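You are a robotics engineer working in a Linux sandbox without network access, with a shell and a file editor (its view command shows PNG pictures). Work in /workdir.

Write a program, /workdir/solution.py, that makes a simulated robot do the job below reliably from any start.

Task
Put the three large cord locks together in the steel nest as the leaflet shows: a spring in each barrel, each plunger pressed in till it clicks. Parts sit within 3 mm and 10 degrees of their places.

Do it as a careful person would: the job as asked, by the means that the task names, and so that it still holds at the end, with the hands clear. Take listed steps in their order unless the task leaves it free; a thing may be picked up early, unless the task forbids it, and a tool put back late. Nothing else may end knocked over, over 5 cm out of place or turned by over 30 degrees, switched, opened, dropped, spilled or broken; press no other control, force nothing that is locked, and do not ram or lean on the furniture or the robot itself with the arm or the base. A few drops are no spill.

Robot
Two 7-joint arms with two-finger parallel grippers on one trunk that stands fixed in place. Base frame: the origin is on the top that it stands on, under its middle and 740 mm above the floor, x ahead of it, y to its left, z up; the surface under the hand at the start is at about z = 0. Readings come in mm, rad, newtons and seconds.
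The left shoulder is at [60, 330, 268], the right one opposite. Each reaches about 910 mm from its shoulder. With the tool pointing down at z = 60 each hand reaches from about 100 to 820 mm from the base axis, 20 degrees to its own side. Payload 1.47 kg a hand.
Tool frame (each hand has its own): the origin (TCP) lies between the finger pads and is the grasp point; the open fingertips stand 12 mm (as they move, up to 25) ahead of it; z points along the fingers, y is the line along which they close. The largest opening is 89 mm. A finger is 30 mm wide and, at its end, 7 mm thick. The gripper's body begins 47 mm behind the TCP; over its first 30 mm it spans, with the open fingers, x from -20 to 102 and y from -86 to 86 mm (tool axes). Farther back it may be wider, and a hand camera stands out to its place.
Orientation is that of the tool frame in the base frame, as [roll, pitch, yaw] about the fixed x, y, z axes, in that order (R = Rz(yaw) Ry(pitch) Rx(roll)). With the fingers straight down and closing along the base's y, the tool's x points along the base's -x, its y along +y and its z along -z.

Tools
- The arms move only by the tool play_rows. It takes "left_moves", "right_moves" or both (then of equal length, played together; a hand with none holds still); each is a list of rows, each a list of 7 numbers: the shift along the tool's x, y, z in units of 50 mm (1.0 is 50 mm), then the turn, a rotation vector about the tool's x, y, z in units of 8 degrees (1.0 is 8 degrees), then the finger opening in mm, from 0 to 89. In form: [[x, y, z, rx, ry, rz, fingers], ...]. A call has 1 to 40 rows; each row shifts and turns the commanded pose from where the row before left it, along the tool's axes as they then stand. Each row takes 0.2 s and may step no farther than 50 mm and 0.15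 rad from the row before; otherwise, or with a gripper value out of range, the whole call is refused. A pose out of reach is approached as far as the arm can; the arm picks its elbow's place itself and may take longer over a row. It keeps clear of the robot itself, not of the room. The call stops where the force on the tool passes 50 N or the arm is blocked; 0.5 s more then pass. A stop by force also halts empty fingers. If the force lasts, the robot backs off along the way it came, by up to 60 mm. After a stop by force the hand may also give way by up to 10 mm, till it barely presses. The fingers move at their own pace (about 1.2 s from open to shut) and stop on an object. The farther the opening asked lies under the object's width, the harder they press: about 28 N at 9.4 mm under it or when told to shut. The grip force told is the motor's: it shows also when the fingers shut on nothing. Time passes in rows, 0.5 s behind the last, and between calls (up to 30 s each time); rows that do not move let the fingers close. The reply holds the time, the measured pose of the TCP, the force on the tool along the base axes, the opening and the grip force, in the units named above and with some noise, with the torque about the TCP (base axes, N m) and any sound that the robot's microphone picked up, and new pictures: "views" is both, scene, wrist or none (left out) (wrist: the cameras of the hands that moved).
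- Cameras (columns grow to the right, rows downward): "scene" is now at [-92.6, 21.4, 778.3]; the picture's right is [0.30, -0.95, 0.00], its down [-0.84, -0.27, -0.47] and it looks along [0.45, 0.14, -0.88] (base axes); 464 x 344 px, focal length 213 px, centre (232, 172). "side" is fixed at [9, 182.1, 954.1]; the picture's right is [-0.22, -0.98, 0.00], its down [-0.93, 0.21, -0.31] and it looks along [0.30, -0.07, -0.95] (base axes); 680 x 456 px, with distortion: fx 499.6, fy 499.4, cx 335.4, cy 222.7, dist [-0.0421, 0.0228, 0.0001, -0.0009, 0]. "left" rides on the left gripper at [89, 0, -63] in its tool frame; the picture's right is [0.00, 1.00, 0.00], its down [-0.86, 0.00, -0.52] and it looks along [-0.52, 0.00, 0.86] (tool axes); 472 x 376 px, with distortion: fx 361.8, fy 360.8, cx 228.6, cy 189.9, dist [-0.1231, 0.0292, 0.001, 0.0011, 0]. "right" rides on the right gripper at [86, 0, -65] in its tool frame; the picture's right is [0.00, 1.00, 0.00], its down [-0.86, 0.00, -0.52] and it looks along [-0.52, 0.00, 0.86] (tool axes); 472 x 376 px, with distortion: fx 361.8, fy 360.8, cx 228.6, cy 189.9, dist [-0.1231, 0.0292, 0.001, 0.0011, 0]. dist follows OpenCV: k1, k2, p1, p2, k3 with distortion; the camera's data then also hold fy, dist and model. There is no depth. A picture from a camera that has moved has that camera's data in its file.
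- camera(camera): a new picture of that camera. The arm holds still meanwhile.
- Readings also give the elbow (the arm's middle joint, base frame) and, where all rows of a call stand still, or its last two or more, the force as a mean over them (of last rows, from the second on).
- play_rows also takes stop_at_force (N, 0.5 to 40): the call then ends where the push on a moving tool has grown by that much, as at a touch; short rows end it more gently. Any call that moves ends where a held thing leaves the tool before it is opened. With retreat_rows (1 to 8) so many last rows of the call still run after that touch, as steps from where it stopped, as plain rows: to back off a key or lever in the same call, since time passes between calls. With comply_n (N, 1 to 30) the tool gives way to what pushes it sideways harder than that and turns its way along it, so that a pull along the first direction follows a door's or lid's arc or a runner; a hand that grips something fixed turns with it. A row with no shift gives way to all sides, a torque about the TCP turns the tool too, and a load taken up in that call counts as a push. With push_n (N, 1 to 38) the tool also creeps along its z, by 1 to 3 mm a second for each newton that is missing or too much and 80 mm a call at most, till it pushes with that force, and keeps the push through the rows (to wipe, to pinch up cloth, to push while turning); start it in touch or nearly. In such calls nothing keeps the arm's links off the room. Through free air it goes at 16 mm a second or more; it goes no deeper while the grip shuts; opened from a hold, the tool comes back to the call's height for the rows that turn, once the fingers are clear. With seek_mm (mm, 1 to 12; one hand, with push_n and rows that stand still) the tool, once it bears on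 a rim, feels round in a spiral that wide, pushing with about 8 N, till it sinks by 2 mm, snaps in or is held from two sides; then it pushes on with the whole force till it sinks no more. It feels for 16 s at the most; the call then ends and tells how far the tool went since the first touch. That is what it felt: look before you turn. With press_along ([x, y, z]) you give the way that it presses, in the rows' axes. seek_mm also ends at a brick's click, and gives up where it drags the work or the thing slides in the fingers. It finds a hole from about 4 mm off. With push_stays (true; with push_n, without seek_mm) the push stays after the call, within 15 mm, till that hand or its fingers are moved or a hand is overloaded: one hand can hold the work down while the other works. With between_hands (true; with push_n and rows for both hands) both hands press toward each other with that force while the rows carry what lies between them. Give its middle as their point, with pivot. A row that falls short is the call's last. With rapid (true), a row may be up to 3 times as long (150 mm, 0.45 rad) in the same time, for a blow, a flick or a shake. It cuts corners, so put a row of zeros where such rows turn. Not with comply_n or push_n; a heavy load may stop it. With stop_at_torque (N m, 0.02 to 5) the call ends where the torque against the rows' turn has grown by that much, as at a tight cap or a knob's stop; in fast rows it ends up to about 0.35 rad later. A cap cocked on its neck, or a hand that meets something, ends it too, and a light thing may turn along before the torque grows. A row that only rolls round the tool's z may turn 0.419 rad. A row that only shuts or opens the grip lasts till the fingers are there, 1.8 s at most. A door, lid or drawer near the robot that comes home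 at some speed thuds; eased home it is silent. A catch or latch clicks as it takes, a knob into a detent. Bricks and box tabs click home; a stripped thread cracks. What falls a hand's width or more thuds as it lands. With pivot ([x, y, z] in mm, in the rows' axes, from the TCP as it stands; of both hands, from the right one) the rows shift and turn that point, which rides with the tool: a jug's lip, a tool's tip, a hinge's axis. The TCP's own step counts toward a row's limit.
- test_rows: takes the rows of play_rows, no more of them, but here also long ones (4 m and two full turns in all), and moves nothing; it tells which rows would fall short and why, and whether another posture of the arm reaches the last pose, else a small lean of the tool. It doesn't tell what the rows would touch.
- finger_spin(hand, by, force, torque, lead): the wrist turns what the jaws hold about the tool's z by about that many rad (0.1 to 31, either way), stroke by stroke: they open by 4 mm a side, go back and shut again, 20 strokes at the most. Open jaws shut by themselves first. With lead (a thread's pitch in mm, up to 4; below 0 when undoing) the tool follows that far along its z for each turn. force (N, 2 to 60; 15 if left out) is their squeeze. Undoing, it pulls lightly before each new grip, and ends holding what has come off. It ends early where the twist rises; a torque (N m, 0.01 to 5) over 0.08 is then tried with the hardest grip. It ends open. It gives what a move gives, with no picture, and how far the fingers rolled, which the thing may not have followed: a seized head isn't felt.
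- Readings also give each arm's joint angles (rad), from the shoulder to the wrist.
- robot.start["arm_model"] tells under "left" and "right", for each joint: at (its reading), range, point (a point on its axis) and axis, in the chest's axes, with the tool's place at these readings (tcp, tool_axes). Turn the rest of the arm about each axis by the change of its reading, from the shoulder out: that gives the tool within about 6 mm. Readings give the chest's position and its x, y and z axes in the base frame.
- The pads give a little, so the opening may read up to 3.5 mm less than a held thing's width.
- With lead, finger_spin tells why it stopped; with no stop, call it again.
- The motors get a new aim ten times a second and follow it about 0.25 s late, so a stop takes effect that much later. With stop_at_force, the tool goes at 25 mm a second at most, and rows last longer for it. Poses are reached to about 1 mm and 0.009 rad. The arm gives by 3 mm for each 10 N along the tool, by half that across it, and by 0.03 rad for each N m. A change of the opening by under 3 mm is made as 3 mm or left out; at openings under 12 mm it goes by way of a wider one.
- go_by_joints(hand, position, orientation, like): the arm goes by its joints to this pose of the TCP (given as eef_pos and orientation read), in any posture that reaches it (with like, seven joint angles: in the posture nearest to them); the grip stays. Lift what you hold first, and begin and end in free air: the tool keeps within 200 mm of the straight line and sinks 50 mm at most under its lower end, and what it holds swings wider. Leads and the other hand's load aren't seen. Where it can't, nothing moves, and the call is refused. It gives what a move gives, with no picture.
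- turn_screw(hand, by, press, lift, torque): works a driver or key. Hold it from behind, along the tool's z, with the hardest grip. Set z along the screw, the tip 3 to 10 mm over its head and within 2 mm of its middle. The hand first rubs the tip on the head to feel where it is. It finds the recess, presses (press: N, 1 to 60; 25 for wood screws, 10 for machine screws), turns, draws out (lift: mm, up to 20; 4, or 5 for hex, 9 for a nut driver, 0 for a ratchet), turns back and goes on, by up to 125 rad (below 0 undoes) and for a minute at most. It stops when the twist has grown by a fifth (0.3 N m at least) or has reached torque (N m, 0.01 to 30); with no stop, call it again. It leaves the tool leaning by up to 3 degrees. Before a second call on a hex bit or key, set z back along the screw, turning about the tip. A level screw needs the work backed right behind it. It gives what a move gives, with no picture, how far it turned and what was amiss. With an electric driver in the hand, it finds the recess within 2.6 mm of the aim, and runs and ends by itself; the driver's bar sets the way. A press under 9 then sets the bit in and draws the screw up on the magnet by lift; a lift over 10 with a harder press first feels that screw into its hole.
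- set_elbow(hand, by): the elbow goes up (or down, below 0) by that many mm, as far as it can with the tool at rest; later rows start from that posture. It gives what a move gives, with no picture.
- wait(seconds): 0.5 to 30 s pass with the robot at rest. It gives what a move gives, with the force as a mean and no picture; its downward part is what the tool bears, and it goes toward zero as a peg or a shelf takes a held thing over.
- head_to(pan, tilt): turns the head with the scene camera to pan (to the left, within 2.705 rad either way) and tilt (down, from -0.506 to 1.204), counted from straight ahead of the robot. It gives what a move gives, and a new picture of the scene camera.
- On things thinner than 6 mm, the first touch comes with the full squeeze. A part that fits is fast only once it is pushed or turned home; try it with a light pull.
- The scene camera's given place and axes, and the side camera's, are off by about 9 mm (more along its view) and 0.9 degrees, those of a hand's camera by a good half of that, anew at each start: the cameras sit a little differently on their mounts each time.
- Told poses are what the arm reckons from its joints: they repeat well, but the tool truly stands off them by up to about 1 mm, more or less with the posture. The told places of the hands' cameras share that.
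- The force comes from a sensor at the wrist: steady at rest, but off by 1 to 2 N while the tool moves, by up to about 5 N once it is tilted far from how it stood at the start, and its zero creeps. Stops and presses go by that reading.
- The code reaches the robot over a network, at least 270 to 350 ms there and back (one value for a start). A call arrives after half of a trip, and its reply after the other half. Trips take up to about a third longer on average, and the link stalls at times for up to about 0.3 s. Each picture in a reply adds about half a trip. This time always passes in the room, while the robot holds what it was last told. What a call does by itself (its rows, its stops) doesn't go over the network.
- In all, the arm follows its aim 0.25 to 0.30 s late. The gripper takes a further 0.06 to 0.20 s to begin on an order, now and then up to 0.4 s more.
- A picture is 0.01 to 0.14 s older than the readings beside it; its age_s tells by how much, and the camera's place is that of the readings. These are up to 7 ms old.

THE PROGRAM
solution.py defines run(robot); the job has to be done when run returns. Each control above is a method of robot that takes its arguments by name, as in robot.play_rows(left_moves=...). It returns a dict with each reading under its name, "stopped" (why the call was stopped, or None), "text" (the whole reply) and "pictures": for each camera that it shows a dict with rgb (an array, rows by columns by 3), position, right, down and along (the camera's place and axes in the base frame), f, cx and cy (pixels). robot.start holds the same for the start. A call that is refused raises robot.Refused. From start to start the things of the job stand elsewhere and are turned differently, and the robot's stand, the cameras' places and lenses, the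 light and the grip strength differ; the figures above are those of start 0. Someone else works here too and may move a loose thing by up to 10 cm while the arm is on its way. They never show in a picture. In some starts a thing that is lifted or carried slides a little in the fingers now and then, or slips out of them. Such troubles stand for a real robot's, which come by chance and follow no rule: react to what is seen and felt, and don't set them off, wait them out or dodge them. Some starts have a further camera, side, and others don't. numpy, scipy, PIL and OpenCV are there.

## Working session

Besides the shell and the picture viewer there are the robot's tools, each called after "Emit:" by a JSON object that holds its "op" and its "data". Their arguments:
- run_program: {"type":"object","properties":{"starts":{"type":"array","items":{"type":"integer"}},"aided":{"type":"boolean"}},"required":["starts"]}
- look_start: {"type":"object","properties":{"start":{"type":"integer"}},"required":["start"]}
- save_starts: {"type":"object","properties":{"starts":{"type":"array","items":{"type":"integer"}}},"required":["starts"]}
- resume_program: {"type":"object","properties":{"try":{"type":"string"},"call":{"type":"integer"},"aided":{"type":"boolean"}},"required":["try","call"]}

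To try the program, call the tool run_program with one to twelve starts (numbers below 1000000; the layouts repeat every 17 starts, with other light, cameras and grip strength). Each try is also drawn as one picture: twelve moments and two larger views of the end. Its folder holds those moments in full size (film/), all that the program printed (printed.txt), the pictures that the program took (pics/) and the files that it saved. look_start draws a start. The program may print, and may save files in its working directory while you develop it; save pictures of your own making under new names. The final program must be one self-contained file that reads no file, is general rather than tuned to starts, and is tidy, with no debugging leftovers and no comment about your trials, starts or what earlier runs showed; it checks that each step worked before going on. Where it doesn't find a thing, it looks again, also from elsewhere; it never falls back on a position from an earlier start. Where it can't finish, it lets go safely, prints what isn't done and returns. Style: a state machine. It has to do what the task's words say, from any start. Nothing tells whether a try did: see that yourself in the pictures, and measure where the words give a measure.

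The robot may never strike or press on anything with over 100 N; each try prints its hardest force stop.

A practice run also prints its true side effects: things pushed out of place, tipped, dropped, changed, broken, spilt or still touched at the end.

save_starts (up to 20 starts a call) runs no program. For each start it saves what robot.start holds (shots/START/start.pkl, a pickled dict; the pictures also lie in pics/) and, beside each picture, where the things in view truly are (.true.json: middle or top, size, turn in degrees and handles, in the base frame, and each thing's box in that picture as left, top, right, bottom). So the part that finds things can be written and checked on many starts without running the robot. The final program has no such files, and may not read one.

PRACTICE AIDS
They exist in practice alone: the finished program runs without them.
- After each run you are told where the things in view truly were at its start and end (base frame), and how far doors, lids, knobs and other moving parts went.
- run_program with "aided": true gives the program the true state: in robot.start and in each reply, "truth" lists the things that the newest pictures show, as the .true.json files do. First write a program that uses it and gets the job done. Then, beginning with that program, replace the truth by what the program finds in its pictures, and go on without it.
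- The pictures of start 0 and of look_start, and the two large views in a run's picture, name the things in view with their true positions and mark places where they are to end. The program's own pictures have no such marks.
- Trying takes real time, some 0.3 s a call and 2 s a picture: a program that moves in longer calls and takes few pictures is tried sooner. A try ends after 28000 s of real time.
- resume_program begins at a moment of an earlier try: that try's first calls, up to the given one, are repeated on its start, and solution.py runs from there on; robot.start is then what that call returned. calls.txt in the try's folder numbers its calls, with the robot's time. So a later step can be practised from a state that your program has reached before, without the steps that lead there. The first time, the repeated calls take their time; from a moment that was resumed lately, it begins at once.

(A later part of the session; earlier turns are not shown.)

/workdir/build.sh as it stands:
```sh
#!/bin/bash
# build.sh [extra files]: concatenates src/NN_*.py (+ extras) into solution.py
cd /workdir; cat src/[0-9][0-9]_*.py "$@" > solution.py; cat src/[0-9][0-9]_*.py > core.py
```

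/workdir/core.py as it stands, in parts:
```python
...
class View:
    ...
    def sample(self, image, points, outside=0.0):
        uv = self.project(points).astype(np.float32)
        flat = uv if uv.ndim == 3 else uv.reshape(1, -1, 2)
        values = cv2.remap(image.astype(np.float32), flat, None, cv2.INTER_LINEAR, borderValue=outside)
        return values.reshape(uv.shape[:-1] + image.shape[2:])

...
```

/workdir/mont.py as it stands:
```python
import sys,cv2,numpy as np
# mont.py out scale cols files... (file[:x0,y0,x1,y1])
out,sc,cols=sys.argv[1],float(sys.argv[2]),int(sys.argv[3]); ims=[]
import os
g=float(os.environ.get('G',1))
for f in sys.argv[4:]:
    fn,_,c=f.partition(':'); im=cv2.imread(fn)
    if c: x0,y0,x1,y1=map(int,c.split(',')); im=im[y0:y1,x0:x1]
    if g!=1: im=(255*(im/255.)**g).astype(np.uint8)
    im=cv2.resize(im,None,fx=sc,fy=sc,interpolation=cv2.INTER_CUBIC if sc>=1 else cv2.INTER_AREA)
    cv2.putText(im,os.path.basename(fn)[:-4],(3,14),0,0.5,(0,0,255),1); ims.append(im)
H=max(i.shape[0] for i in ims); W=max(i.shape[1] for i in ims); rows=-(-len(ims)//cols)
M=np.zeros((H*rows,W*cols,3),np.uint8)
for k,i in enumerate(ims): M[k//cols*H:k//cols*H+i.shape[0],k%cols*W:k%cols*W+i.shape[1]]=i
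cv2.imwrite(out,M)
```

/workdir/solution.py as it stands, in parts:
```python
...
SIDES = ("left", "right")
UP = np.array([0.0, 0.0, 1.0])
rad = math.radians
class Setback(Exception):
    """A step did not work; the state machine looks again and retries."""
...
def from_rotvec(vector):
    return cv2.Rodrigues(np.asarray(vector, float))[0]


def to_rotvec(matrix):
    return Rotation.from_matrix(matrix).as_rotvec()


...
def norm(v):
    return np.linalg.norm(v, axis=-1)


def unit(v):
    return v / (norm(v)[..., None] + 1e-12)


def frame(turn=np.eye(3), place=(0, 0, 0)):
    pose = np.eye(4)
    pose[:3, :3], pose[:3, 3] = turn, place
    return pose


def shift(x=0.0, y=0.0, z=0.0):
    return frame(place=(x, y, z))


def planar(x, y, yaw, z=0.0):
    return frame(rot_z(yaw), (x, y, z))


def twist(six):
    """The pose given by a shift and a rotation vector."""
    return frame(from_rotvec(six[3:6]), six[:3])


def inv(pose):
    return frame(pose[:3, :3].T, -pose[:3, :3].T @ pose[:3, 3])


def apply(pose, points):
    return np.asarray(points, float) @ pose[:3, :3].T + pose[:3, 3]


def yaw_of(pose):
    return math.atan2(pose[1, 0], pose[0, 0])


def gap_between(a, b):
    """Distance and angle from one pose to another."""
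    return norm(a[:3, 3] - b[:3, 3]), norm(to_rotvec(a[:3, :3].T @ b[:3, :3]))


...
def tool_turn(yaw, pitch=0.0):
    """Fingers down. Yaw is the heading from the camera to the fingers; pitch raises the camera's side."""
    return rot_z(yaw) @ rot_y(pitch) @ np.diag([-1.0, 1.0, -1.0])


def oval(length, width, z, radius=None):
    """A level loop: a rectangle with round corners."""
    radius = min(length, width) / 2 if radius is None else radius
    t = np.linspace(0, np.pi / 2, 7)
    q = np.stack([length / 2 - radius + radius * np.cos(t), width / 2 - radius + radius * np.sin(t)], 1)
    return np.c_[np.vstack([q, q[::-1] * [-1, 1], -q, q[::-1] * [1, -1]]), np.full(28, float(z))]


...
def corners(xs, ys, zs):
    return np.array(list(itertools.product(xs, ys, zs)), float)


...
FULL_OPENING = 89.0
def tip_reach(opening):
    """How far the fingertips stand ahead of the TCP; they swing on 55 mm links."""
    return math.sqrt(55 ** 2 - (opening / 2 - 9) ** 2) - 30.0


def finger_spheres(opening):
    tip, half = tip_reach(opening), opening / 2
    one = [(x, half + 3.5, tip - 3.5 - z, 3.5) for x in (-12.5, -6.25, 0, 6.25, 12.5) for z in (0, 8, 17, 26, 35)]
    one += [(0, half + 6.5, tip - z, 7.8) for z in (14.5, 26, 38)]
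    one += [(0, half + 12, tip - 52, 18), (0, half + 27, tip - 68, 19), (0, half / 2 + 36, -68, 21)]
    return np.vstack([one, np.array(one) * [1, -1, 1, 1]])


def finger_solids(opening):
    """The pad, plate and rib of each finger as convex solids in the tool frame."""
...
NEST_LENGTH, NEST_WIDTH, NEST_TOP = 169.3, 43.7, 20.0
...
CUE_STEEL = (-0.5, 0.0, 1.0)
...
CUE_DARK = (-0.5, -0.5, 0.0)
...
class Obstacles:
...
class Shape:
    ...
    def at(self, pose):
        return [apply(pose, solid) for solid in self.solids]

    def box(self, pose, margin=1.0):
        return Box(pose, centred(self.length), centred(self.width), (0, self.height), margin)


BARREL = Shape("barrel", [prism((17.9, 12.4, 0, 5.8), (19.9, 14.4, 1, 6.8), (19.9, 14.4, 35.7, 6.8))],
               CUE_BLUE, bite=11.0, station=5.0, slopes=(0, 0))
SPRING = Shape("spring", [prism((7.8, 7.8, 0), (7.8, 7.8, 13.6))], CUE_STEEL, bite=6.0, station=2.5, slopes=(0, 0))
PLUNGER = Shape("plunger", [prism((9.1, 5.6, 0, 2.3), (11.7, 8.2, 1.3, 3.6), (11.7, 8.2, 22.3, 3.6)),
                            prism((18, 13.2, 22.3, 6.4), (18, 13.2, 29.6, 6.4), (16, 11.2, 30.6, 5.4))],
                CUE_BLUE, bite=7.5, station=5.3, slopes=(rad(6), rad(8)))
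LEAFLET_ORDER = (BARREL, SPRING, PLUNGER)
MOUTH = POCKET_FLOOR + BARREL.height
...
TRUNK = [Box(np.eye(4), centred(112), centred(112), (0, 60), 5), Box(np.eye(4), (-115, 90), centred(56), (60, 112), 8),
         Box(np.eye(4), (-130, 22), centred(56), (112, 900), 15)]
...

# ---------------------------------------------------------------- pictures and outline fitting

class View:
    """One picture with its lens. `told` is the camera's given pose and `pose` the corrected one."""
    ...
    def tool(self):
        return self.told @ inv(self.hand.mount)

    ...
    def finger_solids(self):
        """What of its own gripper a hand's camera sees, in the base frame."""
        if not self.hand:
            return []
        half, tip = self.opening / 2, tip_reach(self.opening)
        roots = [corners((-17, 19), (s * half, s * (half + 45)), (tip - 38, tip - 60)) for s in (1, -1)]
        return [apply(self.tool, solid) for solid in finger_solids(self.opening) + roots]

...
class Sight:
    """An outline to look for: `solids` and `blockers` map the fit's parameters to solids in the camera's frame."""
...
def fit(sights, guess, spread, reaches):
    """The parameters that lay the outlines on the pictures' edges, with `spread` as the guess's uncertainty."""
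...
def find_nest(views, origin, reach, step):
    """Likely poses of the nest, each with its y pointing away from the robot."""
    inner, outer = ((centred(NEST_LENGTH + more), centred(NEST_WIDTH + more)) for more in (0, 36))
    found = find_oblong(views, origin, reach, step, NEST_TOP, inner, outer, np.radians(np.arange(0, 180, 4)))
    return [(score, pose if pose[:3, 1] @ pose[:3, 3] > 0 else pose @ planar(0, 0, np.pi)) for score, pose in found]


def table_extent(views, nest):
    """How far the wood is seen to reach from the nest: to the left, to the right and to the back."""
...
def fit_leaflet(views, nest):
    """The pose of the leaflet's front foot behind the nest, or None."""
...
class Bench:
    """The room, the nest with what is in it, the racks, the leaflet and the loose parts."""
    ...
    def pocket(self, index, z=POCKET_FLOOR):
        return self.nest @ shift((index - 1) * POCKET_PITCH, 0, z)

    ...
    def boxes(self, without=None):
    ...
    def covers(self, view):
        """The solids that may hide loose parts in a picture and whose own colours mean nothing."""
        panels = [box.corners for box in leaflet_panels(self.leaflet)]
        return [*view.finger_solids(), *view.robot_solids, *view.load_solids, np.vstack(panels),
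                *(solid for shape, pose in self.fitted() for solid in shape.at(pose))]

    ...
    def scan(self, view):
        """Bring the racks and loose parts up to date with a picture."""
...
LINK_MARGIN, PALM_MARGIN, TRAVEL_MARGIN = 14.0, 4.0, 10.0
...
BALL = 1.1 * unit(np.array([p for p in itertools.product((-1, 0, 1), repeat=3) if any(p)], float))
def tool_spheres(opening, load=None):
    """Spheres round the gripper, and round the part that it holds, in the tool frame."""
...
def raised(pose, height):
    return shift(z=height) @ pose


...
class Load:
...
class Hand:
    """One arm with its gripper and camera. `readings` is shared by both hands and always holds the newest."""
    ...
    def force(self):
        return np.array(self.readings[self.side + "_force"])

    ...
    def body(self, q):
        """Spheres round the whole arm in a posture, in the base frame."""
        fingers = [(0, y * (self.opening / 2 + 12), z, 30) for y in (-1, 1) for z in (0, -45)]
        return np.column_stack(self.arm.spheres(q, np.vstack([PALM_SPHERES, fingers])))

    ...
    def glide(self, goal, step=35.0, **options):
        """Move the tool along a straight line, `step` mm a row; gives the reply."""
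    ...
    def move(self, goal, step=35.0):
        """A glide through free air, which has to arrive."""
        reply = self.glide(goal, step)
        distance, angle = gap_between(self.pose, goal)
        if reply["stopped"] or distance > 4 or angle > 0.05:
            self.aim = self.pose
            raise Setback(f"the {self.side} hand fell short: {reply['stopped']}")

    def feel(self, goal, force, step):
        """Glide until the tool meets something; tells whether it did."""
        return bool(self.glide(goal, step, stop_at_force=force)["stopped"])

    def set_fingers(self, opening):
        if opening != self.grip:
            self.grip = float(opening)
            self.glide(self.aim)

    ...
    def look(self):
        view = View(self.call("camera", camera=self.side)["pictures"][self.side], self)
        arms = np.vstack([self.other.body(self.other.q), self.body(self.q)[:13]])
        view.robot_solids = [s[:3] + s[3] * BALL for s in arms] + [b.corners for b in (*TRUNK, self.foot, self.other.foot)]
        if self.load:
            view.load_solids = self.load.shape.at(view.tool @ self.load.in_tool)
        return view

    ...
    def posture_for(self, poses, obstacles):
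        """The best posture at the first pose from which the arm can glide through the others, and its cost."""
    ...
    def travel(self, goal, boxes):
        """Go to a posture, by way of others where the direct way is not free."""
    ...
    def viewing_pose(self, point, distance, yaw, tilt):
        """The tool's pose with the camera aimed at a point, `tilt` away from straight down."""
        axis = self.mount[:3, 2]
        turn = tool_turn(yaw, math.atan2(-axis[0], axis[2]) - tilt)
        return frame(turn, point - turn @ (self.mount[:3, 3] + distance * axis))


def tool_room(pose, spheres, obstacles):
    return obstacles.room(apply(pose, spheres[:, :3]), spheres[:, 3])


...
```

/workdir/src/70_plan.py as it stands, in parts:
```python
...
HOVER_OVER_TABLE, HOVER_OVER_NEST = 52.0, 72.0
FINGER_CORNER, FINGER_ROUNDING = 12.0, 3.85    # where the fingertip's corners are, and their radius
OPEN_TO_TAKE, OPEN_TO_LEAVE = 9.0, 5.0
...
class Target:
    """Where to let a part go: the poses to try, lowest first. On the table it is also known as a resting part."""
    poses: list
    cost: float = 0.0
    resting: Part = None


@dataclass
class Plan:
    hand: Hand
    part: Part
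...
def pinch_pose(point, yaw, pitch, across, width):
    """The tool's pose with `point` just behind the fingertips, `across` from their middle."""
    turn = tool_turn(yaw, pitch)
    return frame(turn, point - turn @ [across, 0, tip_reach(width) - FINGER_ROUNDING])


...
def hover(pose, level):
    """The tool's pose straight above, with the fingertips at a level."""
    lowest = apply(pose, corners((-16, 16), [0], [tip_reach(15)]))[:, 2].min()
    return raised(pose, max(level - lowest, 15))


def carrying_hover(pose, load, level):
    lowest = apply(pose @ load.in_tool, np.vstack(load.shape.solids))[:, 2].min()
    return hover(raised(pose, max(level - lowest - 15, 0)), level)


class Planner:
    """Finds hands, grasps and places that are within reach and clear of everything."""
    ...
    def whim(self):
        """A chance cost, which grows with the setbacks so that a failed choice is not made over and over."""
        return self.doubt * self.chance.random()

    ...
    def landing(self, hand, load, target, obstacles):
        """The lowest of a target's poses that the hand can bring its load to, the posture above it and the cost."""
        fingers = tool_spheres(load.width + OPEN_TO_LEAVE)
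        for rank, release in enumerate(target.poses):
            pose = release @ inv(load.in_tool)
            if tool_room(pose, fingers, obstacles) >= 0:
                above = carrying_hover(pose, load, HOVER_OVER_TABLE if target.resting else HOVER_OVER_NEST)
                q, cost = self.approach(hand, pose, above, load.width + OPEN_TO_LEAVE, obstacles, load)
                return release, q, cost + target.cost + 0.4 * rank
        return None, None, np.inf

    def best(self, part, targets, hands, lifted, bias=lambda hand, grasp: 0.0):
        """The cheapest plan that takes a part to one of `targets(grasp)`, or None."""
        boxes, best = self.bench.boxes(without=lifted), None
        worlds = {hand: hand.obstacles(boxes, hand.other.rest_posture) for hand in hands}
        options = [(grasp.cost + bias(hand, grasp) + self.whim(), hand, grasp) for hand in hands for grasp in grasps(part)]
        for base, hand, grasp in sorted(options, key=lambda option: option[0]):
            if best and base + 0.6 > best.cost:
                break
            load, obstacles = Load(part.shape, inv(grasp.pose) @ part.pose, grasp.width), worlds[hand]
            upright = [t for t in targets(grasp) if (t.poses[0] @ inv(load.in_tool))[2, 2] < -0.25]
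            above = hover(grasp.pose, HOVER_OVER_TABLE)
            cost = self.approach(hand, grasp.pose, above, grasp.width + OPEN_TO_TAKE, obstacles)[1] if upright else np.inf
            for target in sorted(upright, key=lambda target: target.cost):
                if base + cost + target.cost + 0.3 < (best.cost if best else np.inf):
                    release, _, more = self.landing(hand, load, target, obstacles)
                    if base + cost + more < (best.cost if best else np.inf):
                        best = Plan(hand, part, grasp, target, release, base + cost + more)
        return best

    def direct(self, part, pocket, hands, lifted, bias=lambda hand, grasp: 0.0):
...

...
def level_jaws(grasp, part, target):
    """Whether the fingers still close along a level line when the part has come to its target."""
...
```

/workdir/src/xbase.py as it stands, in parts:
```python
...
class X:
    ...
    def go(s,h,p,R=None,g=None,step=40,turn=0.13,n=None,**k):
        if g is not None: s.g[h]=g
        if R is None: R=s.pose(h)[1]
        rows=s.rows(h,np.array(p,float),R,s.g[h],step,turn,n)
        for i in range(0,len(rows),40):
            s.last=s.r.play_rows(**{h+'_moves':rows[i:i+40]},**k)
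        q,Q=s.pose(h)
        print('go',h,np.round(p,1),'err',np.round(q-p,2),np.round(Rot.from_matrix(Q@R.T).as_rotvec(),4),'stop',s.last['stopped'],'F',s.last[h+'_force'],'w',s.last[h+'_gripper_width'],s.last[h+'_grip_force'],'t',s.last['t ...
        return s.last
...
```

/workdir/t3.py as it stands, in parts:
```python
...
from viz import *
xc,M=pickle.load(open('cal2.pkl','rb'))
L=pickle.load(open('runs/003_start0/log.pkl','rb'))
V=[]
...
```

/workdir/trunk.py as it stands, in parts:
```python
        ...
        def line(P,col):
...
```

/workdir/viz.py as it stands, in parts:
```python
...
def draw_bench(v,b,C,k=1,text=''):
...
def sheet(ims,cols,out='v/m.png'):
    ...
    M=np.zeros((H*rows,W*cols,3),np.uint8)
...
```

```bash
cd /workdir && python3 - <<'E'
s=open('src/70_plan.py').read()
s=s.replace("fingers = tool_spheres(load.width + OPEN_TO_LEAVE)\n        for rank","fingers = np.vstack([finger_spheres(load.width), tool_spheres(load.width + OPEN_TO_LEAVE)])\n        for rank")
s=s.replace("(t.poses[0] @ inv(load.in_tool))[2, 2] < -0.25]","(t.poses[0] @ inv(load.in_tool))[2, 2] < t.most_tilt]")
s=s.replace('''    resting: Part = None
''','''    resting: Part = None

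    @property
    def most_tilt(self):
        return -math.cos(rad(65 if self.resting else 57))
''')
open('src/70_plan.py','w').write(s)
E
cat > src/65_measure.py <<'E'
# ---------------------------------------------------------------- close measurements

def calibrate(hand, views, nest):
    """Find how the camera truly sits, from the outlines of the fingers and of the nest; gives the nest's pose."""
    sights = []
    for k, view in enumerate(views):
        own = 10 + 4 * k

        def fingers(x, view=view, own=own):
            return [apply(inv(hand.mount @ twist(x)), solid) for solid in finger_solids(view.opening + x[own])]

        def roots(x, view=view):
            return [apply(inv(hand.mount @ twist(x)), corners((-25, 25), (-90, 90), (-50, tip_reach(view.opening) - 34)))]

        def top(x, view=view, own=own):
            pose = shift(*x[own + 1:own + 4]) @ nest @ planar(*x[6:10])
            return [apply(inv(view.told @ twist(x)) @ pose, oval(NEST_LENGTH, NEST_WIDTH, NEST_TOP, 3.2))]

        sights += [Sight(view, CUE_DARK, fingers, roots), Sight(view, CUE_STEEL, top, fingers)]
    spread = np.r_[(4,) * 3, (0.01,) * 3, 8, 8, 0.03, 1, (0.3, 0.4, 0.4, 0.4) * len(views)]
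    x = fit(sights, np.zeros(len(spread)), spread, (24, 18, 12, 8, 5, 3, 2, 1.5))
    if min(sight.match for sight in sights) < 0.5:
        raise Setback(f"the {hand.side} camera could not be aligned")
    hand.correction, hand.calibrated = twist(x), True
    return nest @ planar(*x[6:10])


def measure_nest(view, bench):
    """Refresh the nest's pose from a close picture: each posture of an arm sees it a little differently."""
    to_camera = inv(view.pose) @ bench.nest
    top, hidden = oval(NEST_LENGTH, NEST_WIDTH, NEST_TOP, 3.2), [apply(inv(view.pose), s) for s in bench.covers(view)]
    sight = Sight(view, CUE_STEEL, lambda x: [apply(to_camera @ planar(*x), top)], lambda x: hidden)
    x = fit([sight], np.zeros(4), (0.7, 0.7, 0.004, 0.4), (6, 4, 2, 1.5))
    if sight.hits > 50 and sight.match > 0.5:
        bench.nest = bench.nest @ planar(*x)


def measure_load(view, load):
    """How the held part sits in the fingers, and the share of its outline that was found."""
    to_camera, pinch = inv(view.pose) @ view.tool, shift(z=tip_reach(load.width) - FINGER_ROUNDING)
    hidden = [apply(inv(view.pose), solid) for solid in view.finger_solids()]

    def in_tool(x):
        return pinch @ twist(x) @ inv(pinch) @ load.in_tool

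    sight = Sight(view, load.shape.cue, lambda x: load.shape.at(to_camera @ in_tool(x)), lambda x: hidden)
    x = fit([sight], np.zeros(6), (0.5, 0.1, 0.5, 0.01, 0.02, 0.02), (8, 5, 3, 2))
    return in_tool(x), sight.match


E
cat > src/80_job.py <<'E'
# ---------------------------------------------------------------- the job

class Job:
    """The state machine: each state is a method that returns the next one."""

    def __init__(self, robot):
        self.robot, readings = robot, dict(robot.start)
        self.hands = left, right = [Hand(robot, side, readings) for side in SIDES]
        left.other, right.other = right, left
        self.bench = self.planner = self.plan = self.pocket = None
        self.active = None
        self.clicked = set()
        self.setbacks = 0

    def run(self):
        state = self.locate
        while state:
            try:
                state = state()
            except Setback as trouble:
                print(f"Setback in {state.__name__}: {trouble}")
                self.setbacks += 1
                state = self.recover if self.setbacks < 4 else None

    # ---- helpers

    def park(self, hand):
        hand.travel(hand.rest_posture, self.bench.boxes())

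    def bring(self, hand, q):
        """Take a hand to a posture, with the other one out of the way."""
        self.park(hand.other)
        self.active = hand
        hand.travel(q, self.bench.boxes())

    def look_at(self, point, distance, tilt, hands=None, yaw_cost=lambda yaw: 0.0, opening=None):
        """Take a picture of a point with whichever hand and heading suit best."""
        options = []
        for hand in hands or self.hands:
            obstacles = hand.obstacles(self.bench.boxes(), hand.other.rest_posture)
            spheres = tool_spheres(max(hand.opening, opening or 0), hand.load)
            for yaw in np.radians(np.arange(0, 360, 30)):
                pose = hand.viewing_pose(point, distance, yaw_of(self.bench.nest) + yaw, tilt)
                if tool_room(pose, spheres, obstacles) > TRAVEL_MARGIN:
                    q, cost = hand.posture_for([pose], obstacles)
                    options.append((cost + yaw_cost(yaw) + 0.7 * (hand is not self.active) + self.planner.whim(), hand, q))
        cost, hand, q = min(options, key=lambda option: option[0], default=(np.inf, None, None))
        if not np.isfinite(cost):
            raise Setback(f"no hand can look at ({point[0]:.0f}, {point[1]:.0f})")
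        self.bring(hand, q)
        if opening is not None:
            hand.set_fingers(opening)
        return hand.look()

    def choose_rest_posture(self, hand):
        """A posture away from the nest and on the arm's own side."""
        obstacles, options = Obstacles([*self.bench.boxes(), hand.other.foot]), []
        for radius, heading, height, turn in itertools.product(
                (240, 330), np.radians(np.arange(-100, 101, 20)), (350, 480), (-1.5, 1.5)):
            place = hand.arm.shoulder * [1, 1, 0] + [radius * math.cos(heading), radius * math.sin(heading), height]
            pose = frame(tool_turn(heading + turn), place)
            cost = (0.015 * max(560 - norm(place - self.bench.nest[:3, 3]), 0) + 0.5 * abs(heading)
                    + 0.01 * max(330 - place[1] * np.sign(hand.arm.shoulder[1]), 0))
            if tool_room(pose, tool_spheres(FULL_OPENING), obstacles) > 20:
                q, more = hand.posture_for([pose], obstacles)
                options.append((cost + more, q))
        cost, q = min(options, key=lambda option: option[0], default=(np.inf, None))
        return q if np.isfinite(cost) else hand.q

    # ---- getting to know the bench

    def locate(self):
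        """Find the nest and the table's edges roughly, from the head."""
        view = View(self.robot.start["pictures"]["scene"])
        view.robot_solids = [s[:3] + s[3] * BALL for hand in self.hands for s in hand.body(hand.q)]
        view.robot_solids += [box.corners for box in TRUNK[:2]]
        score, nest = find_nest([view], shift(350), 600, 4)[0]
        self.bench = Bench(nest, table_extent([view], nest))
        self.planner = Planner(self.bench, self.hands)
        for hand in self.hands:
            hand.move(raised(hand.aim, max(350 - hand.pose[2, 3], 20)))
        for hand in self.hands:
            hand.rest_posture = self.choose_rest_posture(hand)
        return self.survey

    def survey(self):
        """Look down on the bench with the hands' cameras, and align those cameras."""
        bench = self.bench
        views = [self.look_at(apply(bench.nest, (x, 15, 0)), 420, 0, yaw_cost=lambda yaw: 4 * abs(math.cos(yaw)))
                 for x in (-240, 0, 240)]
        score, bench.nest = find_nest(views[1:2], bench.nest, 140, 1.5)[0]
        bench.leaflet = fit_leaflet(views, bench.nest)
        if score < 0.6 or bench.leaflet is None:
            raise Setback("the nest or the leaflet does not show")
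        close = []
        for hand in (self.active, self.active.other):
            middle = bench.pocket(1, NEST_TOP)[:3, 3]
            first = self.look_at(middle, 220, rad(5), [hand], lambda yaw: 2 * abs(math.cos(yaw)), FULL_OPENING)
            heading = yaw_of(first.tool) - yaw_of(bench.nest) + np.pi
            second = self.look_at(middle, 190, rad(31), [hand], lambda yaw: 2 * abs(math.cos(yaw - heading)), 24)
            bench.nest = calibrate(hand, [first, second], bench.nest)
            close += [first, second]
        bench.leaflet = fit_leaflet(views, bench.nest)
        for view in views + close:
            bench.scan(view)
        return self.choose

    # ---- moving the parts

    def choose(self):
        """Pick the next part and its pocket, in the leaflet's order."""
        bench = self.bench
        for shape in LEAFLET_ORDER:
            for self.pocket, stack in enumerate(bench.stacks):
                if shape is PLUNGER and shape in stack and self.pocket not in self.clicked:
                    return self.press
                if shape not in stack:
                    parts = sorted((part for part in bench.loose if part.shape is shape),
                                   key=lambda part: norm(part.middle - bench.nest[:3, 3]))
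                    for part in parts:
                        self.plan = self.planner.plan(part, self.pocket, self.hands,
                                                      lambda hand, grasp: 0.7 * (hand is not self.active))
                        if self.plan:
                            return self.approach
                    return self.search
        return self.finish

    def approach(self):
        """Hover over the part and look at it from close by."""
        plan, bench = self.plan, self.bench
        hand, opening = plan.hand, plan.grasp.width + OPEN_TO_TAKE
        obstacles = hand.obstacles(bench.boxes(without=plan.part), hand.other.rest_posture)
        q, _ = self.planner.approach(hand, plan.grasp.pose, hover(plan.grasp.pose, HOVER_OVER_TABLE), opening, obstacles)
        if q is None:
            raise Setback(f"the {plan.part} is out of reach")
        self.bring(hand, q)
        hand.set_fingers(opening)
        bench.scan(hand.look())
        part = min(bench.loose, key=lambda part: norm(part.middle - plan.part.middle), default=None)
        if not part or part.shape is not plan.part.shape or norm(part.middle - plan.part.middle) > 25:
            raise Setback(f"the {plan.part} is not there")

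        def bias(_, grasp):
            return 4 * gap_between(grasp.pose, plan.grasp.pose)[1]

        if plan.target.resting:
            self.plan = self.planner.best(part, lambda grasp: [plan.target] * level_jaws(grasp, part, plan.target),
                                          [hand], part, bias)
        else:
            self.plan = self.planner.direct(part, self.pocket, [hand], part, bias)
        if not self.plan:
            raise Setback(f"the {part} cannot be taken from here")
        distance, angle = gap_between(self.plan.grasp.pose, plan.grasp.pose)
        return self.take if distance < 15 and angle < 0.35 and part.seen_from < 200 else self.approach

    def take(self):
        """Come down on the part, pinch it and lift it."""
        plan = self.plan
        hand, part, grasp = plan.hand, plan.part, plan.grasp
        above = hover(grasp.pose, HOVER_OVER_TABLE)
        hand.set_fingers(grasp.width + OPEN_TO_TAKE)
        hand.move(above)
        hand.move(raised(grasp.pose, 3), 12)
        if part.lying:
            if not hand.feel(raised(grasp.pose, -4), 2.5, 0.8):
                raise Setback("the table was not felt")
            print("table felt at", (hand.pose - grasp.pose)[:3, 3])
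            hand.move(raised(hand.aim, 0.9))
            held = raised(part.pose, hand.aim[2, 3] - grasp.pose[2, 3])
        else:
            hand.move(grasp.pose)
            held = part.pose
        pose = hand.pose
        hand.set_fingers(0)
        print("grip", hand.opening, hand.readings[hand.side + "_grip_force"], (inv(pose) @ hand.pose)[:3, 3], (inv(grasp.pose) @ hand.pose)[:3, 3], hand.force)
        if not grasp.width - 4 < hand.opening < grasp.width + 1.5:
            raise Setback(f"the fingers did not close on the {part}")
        hand.load = Load(part.shape, centre_in_jaws(inv(hand.pose) @ held, part.shape), grasp.width)
        self.bench.loose.remove(part)
        hand.move(carrying_hover(grasp.pose, hand.load, HOVER_OVER_TABLE), 20)
        return self.carry

    def carry(self):
        """Take the part over its target and check how it sits in the fingers."""
        plan, bench = self.plan, self.bench
        hand = plan.hand
        release, q, _ = self.planner.landing(hand, hand.load, plan.target, hand.obstacles(bench.boxes()))
        if q is None:
            raise Setback("the part cannot be brought to its place")
        in_nest = inv(bench.nest) @ release
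        self.bring(hand, q)
        view = hand.look()
        in_tool, match = measure_load(view, hand.load)
        print("load", match, (in_tool - hand.load.in_tool)[:3, 3], np.degrees(to_rotvec(in_tool[:3, :3] @ hand.load.in_tool[:3, :3].T)), hand.opening)
        hand.load.in_tool = in_tool
        if plan.target.resting:
            plan.release = release
            return self.set_down
        before = bench.nest
        measure_nest(view, bench)
        print("nest", (inv(before) @ bench.nest)[:3, 3])
        plan.release = bench.nest @ in_nest
        return self.insert

    def let_go(self, hand, level):
        hand.set_fingers(hand.load.width + OPEN_TO_LEAVE)
        hand.load = None
        hand.move(raised(hand.aim, 14), 7)
        hand.move(hover(hand.aim, level))

    def set_down(self):
        plan = self.plan
        hand = plan.hand
        goal = plan.release @ inv(hand.load.in_tool)
        hand.move(raised(goal, 4), 15)
        hand.feel(raised(goal, -3), 2.5, 0.8)
        print("set down at", (hand.pose - goal)[:3, 3])
        self.let_go(hand, HOVER_OVER_TABLE)
        self.bench.loose.append(replace(plan.target.resting))
        return self.choose

    def insert(self):
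        plan, bench = self.plan, self.bench
        hand, shape = plan.hand, plan.part.shape
        goal = plan.release @ inv(hand.load.in_tool)
        rim = bench.nest[2, 3] + (NEST_TOP if shape is BARREL else MOUTH)
        foot = apply(plan.release, np.vstack(shape.solids))[:, 2].min()
        hand.move(raised(goal, rim + 12 - foot), 20)
        hand.move(raised(goal, rim + 3 - foot), 5)
        print("over", (inv(bench.nest)[:3, :3] @ (hand.pose - goal)[:3, 3]))
        touched = hand.feel(raised(goal, -2 * (shape is BARREL)), 3, 1.2)
        print("insert", touched, (inv(bench.nest)[:3, :3] @ (hand.pose - goal)[:3, 3]), hand.force)
        hand.look()
        self.let_go(hand, HOVER_OVER_NEST)
        bench.stacks[self.pocket][shape] = inv(bench.nest) @ plan.release
        bench.scan(hand.look())
        return self.choose

    def press(self):
        bench, hand = self.bench, self.active
        top = bench.pocket(self.pocket, MOUTH + PLUNGER.height - 8)[:3, 3]
        options = []
        for yaw in np.radians(np.arange(0, 360, 90)):
            pose = pinch_pose(top + UP * FINGER_ROUNDING, yaw_of(bench.nest) + yaw, 0, 0, 0)
            q, cost = hand.posture_for([raised(pose, 25), raised(pose, -20)], hand.obstacles(bench.boxes()))
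            options.append((cost + abs(math.sin(yaw)), pose, q))
        _, pose, q = min(options, key=lambda option: option[0])
        self.bring(hand, q)
        hand.set_fingers(0)
        hand.look()
        hand.move(raised(pose, 4), 10)
        hand.feel(raised(pose, -12), 2, 0.8)
        for _ in range(24):
            reply = hand.glide(raised(hand.aim, -1.0))
            print("press", hand.aim[2, 3] - tip_reach(0), hand.pose[2, 3] - tip_reach(0), hand.force, reply["stopped"], [l for l in reply["text"].split("\n") if "sound" in l or "click" in l])
            if hand.force[2] > 38:
                break
        print(reply["text"], reply.keys())
        hand.move(raised(pose, 25), 8)
        hand.look()
        hand.move(raised(pose, 4), 10)
        hand.feel(raised(pose, -15), 1.5, 0.6)
        print("top after", hand.pose[2, 3] - tip_reach(0))
        hand.move(raised(pose, 25), 8)
        self.clicked.add(self.pocket)
        return self.choose

    def search(self):
        print("search", [str(part) for part in self.bench.loose])
        return self.finish

    def recover(self):
        hand = self.active
        hand.move(raised(hand.aim, 40))
        return self.choose

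    def finish(self):
        for hand in self.hands:
            self.park(hand)


def centre_in_jaws(in_tool, shape):
    """A pinched part's pose in the tool frame, once the pads have centred it and squared it to themselves."""
    turn = in_tool[:3, :3]
    flats = shape is not SPRING and abs(turn[1, 1]) > 0.7
    axis = turn[:, 1] * np.sign(turn[1, 1]) if flats else unit([0, 1, 0] - turn[:, 2] * turn[1, 2])
    middle = apply(in_tool, UP * shape.height / 2)
    turn = from_rotvec(np.cross(axis, [0, 1, 0])) @ turn
    return frame(turn, middle * [1, 0, 1] - turn[:, 2] * shape.height / 2)


def run(robot):
    Job(robot).run()
E
cat > src/dev.py <<'E'


# ================= development only
import pickle, time, os, traceback
_run = run
LOG, SHEETS = [], []
exec(open('/workdir/viz.py').read()) if False else None


class Recorder:
    def __init__(self, robot):
        self._robot, self.start, self.Refused = robot, robot.start, robot.Refused

    def __getattr__(self, name):
        def call(**arguments):
            try:
                reply = getattr(self._robot, name)(**arguments)
            except self.Refused as refusal:
                LOG.append((name, arguments, str(refusal)))
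                raise
            LOG.append((name, arguments, reply))
            if reply.get("stopped") and "stop_at_force" not in arguments:
                print(f"   [call {len(LOG)} stopped: {reply['stopped']}]")
            return reply
        return call


def _trace(name):
    inner = getattr(Job, name)

    def state(self):
        plan = self.plan
        what = f" {plan.hand.side} {plan.part} cost {plan.cost:.1f}{' STAGED' * bool(plan.target.resting)} pocket {self.pocket}" if name == "approach" else ""
        print(f"== {name} call {len(LOG)} t={self.hands[0].readings['time_s']:.0f}{what}", flush=True)
        return inner(self)
    state.__name__ = name
    setattr(Job, name, state)


for _name in ("locate survey approach take carry set_down insert press search recover finish inspect extract "
              "check_ends put_back give_up").split():
    if hasattr(Job, _name):
        _trace(_name)


def run(robot):
    np.set_printoptions(precision=2, suppress=True, linewidth=160)
    try:
        _run(Recorder(robot))
    except Exception:
        print("CRASH", traceback.format_exc())
    finally:
        if not getattr(robot, "replay", False):
            pickle.dump((robot.start, LOG), open("log.pkl", "wb"))
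E
sed -i "/^exec(open/d" src/dev.py
./build.sh src/dev.py && python3 -c "import solution" && wc -l solution.py
```

```text
1659 solution.py
```

```bash
cd /workdir && wc -l src/[0-9]*.py src/dev.py
```

```text
   23 src/00_head.py
  105 src/10_geom.py
  147 src/20_arm.py
  120 src/25_shapes.py
  199 src/30_view.py
  130 src/40_find.py
  122 src/50_bench.py
  229 src/60_hand.py
   50 src/65_measure.py
  188 src/70_plan.py
  293 src/80_job.py
   53 src/dev.py
 1659 total
```

Emit:
{"op": "run_program", "data": {"starts": [0]}}

```text
start 0: the program ran to its end; ended at 103 s after 59 calls; force stops 0; side effects: none; picture: runs/007_start0/film.png
truly, at the start (base frame, mm): large lock barrel middle [296.0, 327.0, 18.0], turned 49.0 degrees; large lock spring middle [434.0, 88.0, 7.0], turned 46.0 degrees; large lock barrel middle [451.0, 184.0, 18.0], turned -175.0 degrees; large lock spring middle [247.0, -108.0, 7.0], turned 153.0 degrees; large lock barrel middle [299.0, 83.0, 18.0], turned 155.0 degrees; large lock plunger middle [232.0, 188.0, 6.0], turned 7.0 degrees; large lock plunger middle [442.0, 247.0, 6.0], turned -54.0 degrees; large lock plunger middle [220.0, -154.0, 6.0], turned 104.0 degrees; leaflet middle [609.0, 96.0, 133.0], turned -85.0 degrees; barrel rack middle [368.0, 315.0, 9.0], turned -90.0 degrees; plunger rack middle [368.0, -65.0, 9.0], turned -90.0 degrees
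truly, at the end (base frame, mm): large lock barrel middle [296.0, 327.0, 18.0], turned 49.0 degrees; large lock spring middle [434.0, 88.0, 7.0], turned 46.0 degrees; large lock barrel middle [358.0, 125.0, 24.0], turned 92.0 degrees; large lock spring middle [247.0, -108.0, 7.0], turned 153.0 degrees; large lock barrel middle [358.0, 167.0, 24.0], turned -90.0 degrees; large lock spring middle [249.0, 62.0, 7.0], turned 110.0 degrees; large lock plunger middle [232.0, 188.0, 6.0], turned 7.0 degrees; large lock plunger middle [442.0, 247.0, 6.0], turned -54.0 degrees; large lock plunger middle [220.0, -154.0, 6.0], turned 104.0 degrees; plunger rack middle [368.0, -65.0, 9.0], turned -90.0 degrees
== locate call 0 t=0
== survey call 2 t=4
== approach call 22 t=40 right barrel (upright) at (299, 83) cost 0.3 pocket 0
== take call 25 t=49
grip 15.5 28.0 [ 0.07 -0.12 -0.2 ] [ 0.34 -0.16 -0.23] [-0.1 -0.1  0.1]
== carry call 30 t=58
load 0.7846153846153846 [-0.49  0.25  0.62] [-0.46 -1.36  0.12] 15.5
nest [ 0.08 -0.07 -0.13]
== insert call 32 t=61
over [ 0.13  0.15 16.61]
insert True [ 0.13  0.55 10.41] [0.  0.1 0.5]
== approach call 40 t=71 right barrel (upright) at (450, 184) cost 0.3 pocket 1
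== take call 43 t=77
grip 14.8 28.2 [-0.   0.1 -0.1] [-0.37  0.08  0.07] [-0.1  0.1  0.3]
== carry call 48 t=85
load 0.8392857142857143 [-1.25 -0.12  0.48] [ 0.2  -2.19 -0.13] 14.8
nest [ 0.   -0.02  0.02]
== insert call 50 t=88
over [ 0.06 -0.34 17.44]
insert True [-0.24  0.26  0.44] [ 0.  -0.7  0.4]
== search call 58 t=100
search ['plunger (inverted) at (293, 325)', 'plunger (flat) at (232, 188)', 'plunger (flat) at (219, -155)', 'spring (upright) at (247, -108)', 'plunger (flat) at (442, 247)', 'spring (upright) at (248, 62)', 'spring (upright) at (433, 88)']
== finish call 58 t=100
```

```bash
cd /workdir
cat > replay.py <<'E'
"""replay.py RUN [first last [scale cols]]: reruns solution.py on a recorded try, draws each picture with the bench overlay."""
import sys,pickle,glob,os,numpy as np,importlib.util
from viz import *
run=glob.glob(f'runs/{sys.argv[1]}*')[0]
src=os.environ.get('SRC','solution.py')
spec=importlib.util.spec_from_file_location('sol',src); S=importlib.util.module_from_spec(spec); sys.modules['sol']=S; spec.loader.exec_module(S)
start,log=pickle.load(open(run+'/log.pkl','rb'))
lo,hi=(int(sys.argv[2]),int(sys.argv[3])) if len(sys.argv)>3 else (0,9999)
K=float(sys.argv[4]) if len(sys.argv)>4 else 1; COLS=int(sys.argv[5]) if len(sys.argv)>5 else 4
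class End(BaseException): pass
class Fake:
    replay=True
    class Refused(Exception): pass
    def __init__(s): s.start=start; s.i=0
    def __getattr__(s,name):
        def call(**a):
            flush()
            if s.i>=len(log) or s.i>hi: raise End
            n,b,r=log[s.i]
            if n!=name: print('DIVERGED at',s.i+1,n,name); raise End
            s.i+=1
            if isinstance(r,str): raise s.Refused(r)
            return r
        return call
F=Fake(); ims=[]; pend=[]; J=[]
look=S.Hand.look
def look2(self):
    v=look(self); pend.append((F.i,v)); return v
S.Hand.look=look2
init=S.Job.__init__
def init2(self,r): init(self,r); J.append(self)
S.Job.__init__=init2
def flush(force=False):
    if J and J[0].bench is not None and (force or J[0].bench.loose or any(J[0].bench.stacks)):
        for i,v in pend:
            if lo<=i<=hi:
                if v.hand.load and v.load_solids: v.load_solids=v.hand.load.shape.at(v.tool@v.hand.load.in_tool)
                ims.append(draw_bench(v,J[0].bench,vars(S),K,f'{i} {v.hand.side}'))
        pend.clear()
try: S.run(F)
except End: pass
flush(True)
if ims: sheet(ims,COLS); print(len(ims),'pictures')
E
python3 replay.py 007 | tail -3
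```

```text
Traceback (most recent call last):
  File "/workdir/replay.py", line 7, in <module>
    start,log=pickle.load(open(run+'/log.pkl','rb'))
                          ~~~~^^^^^^^^^^^^^^^^^^^^^
FileNotFoundError: [Errno 2] No such file or directory: 'runs/007_start0/log.pkl'
```

```bash
cd /workdir && ls runs runs/007_start0 runs/007_start0/*/ | head -80; tail -5 runs/007_start0/printed.txt; head -30 runs/007_start0/calls.txt; ls -la runs/005_start1 runs/004_start0
```

```text
runs:
002_start1
003_start0
004_start0
005_start1
007_start0

runs/007_start0:
calls.txt
film
film.png
pics
printed.txt
solution.py

runs/007_start0/film/:
00_0s.png
01_12s.png
02_20s.png
03_32s.png
04_39s.png
05_54s.png
06_61s.png
07_72s.png
08_77s.png
09_90s.png
10_95s.png
11_103s.png

runs/007_start0/pics/:
000_left.json
000_left.png
000_right.json
000_right.png
000_scene.json
000_scene.png
000_side.json
000_side.png
008_left.json
008_left.png
011_left.json
011_left.png
014_left.json
014_left.png
016_left.json
016_left.png
020_left.json
020_left.png
024_right.json
024_right.png
028_right.json
028_right.png
032_right.json
032_right.png
041_right.json
041_right.png
046_right.json
046_right.png
050_right.json
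050_right.png
055_right.json
055_right.png
063_right.json
063_right.png
069_right.json
069_right.png
073_right.json
073_right.png
over [ 0.06 -0.34 17.44]
insert True [-0.24  0.26  0.44] [ 0.  -0.7  0.4]
== search call 58 t=100
search ['plunger (inverted) at (293, 325)', 'plunger (flat) at (232, 188)', 'plunger (flat) at (219, -155)', 'spring (upright) at (247, -108)', 'plunger (flat) at (442, 247)', 'spring (upright) at (248, 62)', 'spring (upright) at (433, 88)']
== finish call 58 t=100
1 2.1 s play_rows
2 3.5 s play_rows
3 5.5 s go_by_joints
4 7.2 s go_by_joints
5 11.8 s go_by_joints
6 12.2 s camera
7 13.7 s go_by_joints
8 16.2 s go_by_joints
9 16.6 s camera
10 19.7 s go_by_joints
11 20.1 s camera
12 23.8 s go_by_joints
13 24.1 s camera
14 26.6 s go_by_joints
15 28.9 s play_rows
16 29.2 s camera
17 32.3 s go_by_joints
18 34.8 s go_by_joints
19 35.1 s camera
20 38.5 s go_by_joints
21 40.5 s play_rows
22 40.9 s camera
23 48.2 s go_by_joints
24 49.3 s play_rows
25 49.8 s camera
26 51.5 s play_rows
27 53.0 s play_rows
28 54.2 s play_rows
29 55.9 s play_rows
30 57.5 s play_rows
runs/004_start0:
total 22148
drwxr-xr-x 4 agent agent     4096 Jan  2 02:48 .
drwxr-xr-x 7 agent agent     4096 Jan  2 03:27 ..
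-rw-r--r-- 1 agent agent     2787 Jan  1  1970 calls.txt
drwxr-xr-x 2 agent agent     4096 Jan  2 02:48 film
-rw-r--r-- 1 agent agent  1232665 Jan  1  1970 film.png
-rw-r--r-- 1 agent agent 21401091 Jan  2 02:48 log.pkl
drwxr-xr-x 2 agent agent     4096 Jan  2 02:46 pics
-rw-r--r-- 1 agent agent    12961 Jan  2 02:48 printed.txt
-rw-r--r-- 1 agent agent     4813 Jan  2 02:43 solution.py

runs/005_start1:
total 9364
drwxr-xr-x 4 agent agent    4096 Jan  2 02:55 .
drwxr-xr-x 7 agent agent    4096 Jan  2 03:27 ..
-rw-r--r-- 1 agent agent    1214 Jan  1  1970 calls.txt
drwxr-xr-x 2 agent agent    4096 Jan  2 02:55 film
-rw-r--r-- 1 agent agent 1222464 Jan  1  1970 film.png
-rw-r--r-- 1 agent agent 8319843 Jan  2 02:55 log.pkl
drwxr-xr-x 2 agent agent    4096 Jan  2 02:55 pics
-rw-r--r-- 1 agent agent    5169 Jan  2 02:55 printed.txt
-rw-r--r-- 1 agent agent    8826 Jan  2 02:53 solution.py
```

```bash
cd /workdir && sed -i 's/if not getattr(robot, "replay", False):/if getattr(robot, "replay", False) is not True:/' src/dev.py && P=runs/007_start0/pics; G=0.7 python3 mont.py v/m.png 3 4 $P/032_right.png:160,130,300,290 $P/041_right.png:160,190,300,350 $P/046_right.png:160,190,300,350 $P/050_right.png:160,130,300,290 $P/055_right.png:160,130,300,290 $P/063_right.png:160,190,300,350 $P/069_right.png:160,190,300,350 $P/073_right.png:160,130,300,290
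```

```text
(no output)
```

View /workdir/v/m.png

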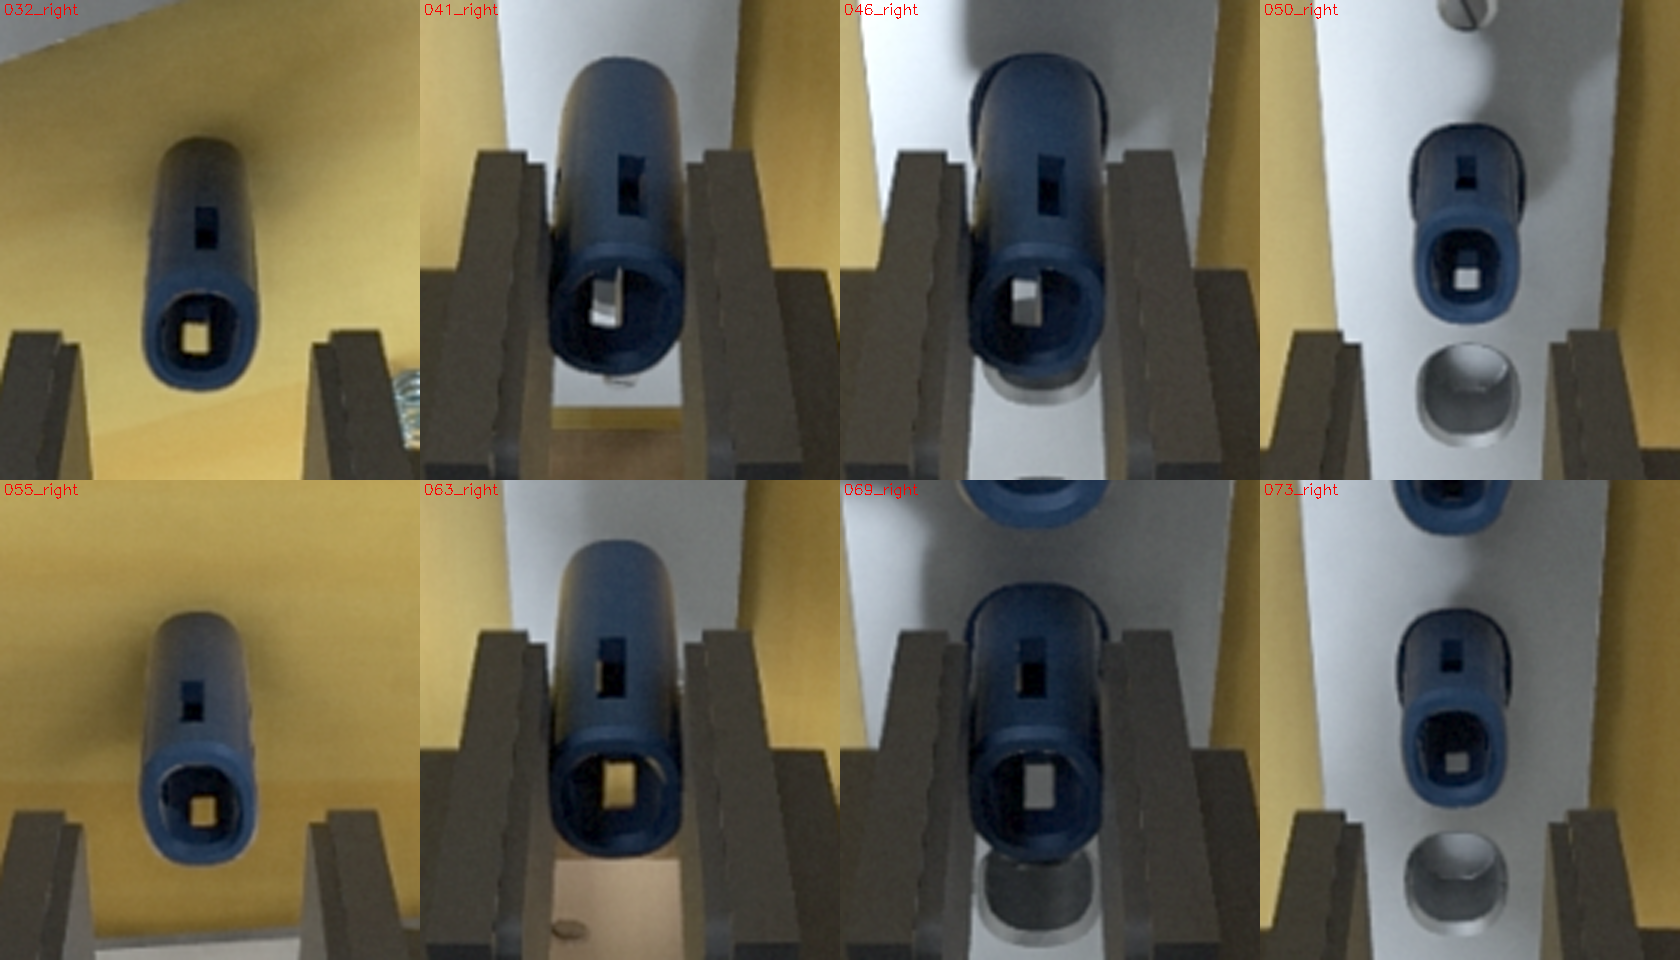

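```bash
cd /workdir && cat > t5.py <<'E'
from stats import *
import core,time,types
from viz import *
xc,M=pickle.load(open('cal2.pkl','rb'))
L=pickle.load(open('runs/003_start0/log.pkl','rb'))
V=[]
for t,c,r in L:
    h=types.SimpleNamespace(mount=M,correction=twist(xc[:6]),opening=float(t[4:]) if t.startswith('fing') else 89.)
    V.append(View(r['pictures']['right'],h))
ims=[]
def rect(v,P,f,label):
    a,b=np.meshgrid(np.arange(-12,12,0.0625),np.arange(38,-2,-0.0625))
    im=v.sample(v.rgb,apply(P,f(a,b))); im=(255*(im[...,::-1]/255)**0.55).astype(np.uint8).copy()
    for z in range(0,38,5): cv2.line(im,(0,int((38-z)*16)),(14,int((38-z)*16)),(0,0,255),1); cv2.putText(im,str(z),(16,int((38-z)*16)+4),0,0.4,(0,0,255),1)
    for x in range(-10,11,5): cv2.line(im,(int((x+12)*16),0),(int((x+12)*16),14),(0,0,255),1)
    cv2.putText(im,label,(150,30),0,0.5,(0,0,255),1); ims.append(im)
for k,(x,y) in ((6,(298.9,82.5)),(7,(298.7,82.8)),(8,(298.5,82.5))):
    v=V[k]; P=planar(x,y,rad(155)); e=apply(inv(P),v.pose[:3,3]); print(k,e)
    if k==6: rect(v,P,lambda a,b:np.dstack([np.sign(e[0])*(3.15+np.sqrt(np.maximum(7.2**2-a**2,0))-0.4),a,b]),'end')
    if k==7: rect(v,P,lambda a,b:np.dstack([a,0*a+np.sign(e[1])*7.2,b]),'flat')
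    if k in (6,8): rect(v,P,lambda a,b:np.dstack([b-18,a,0*a+35.7]),'top')
sheet(ims,4)
E
python3 t5.py
```

```text
6 [ 65.15806914  29.22794325 144.55357813]
7 [  0.82797608  69.80048494 145.56377835]
8 [ 2.74279486e-02 -6.32100737e-01  1.70087787e+02]
```

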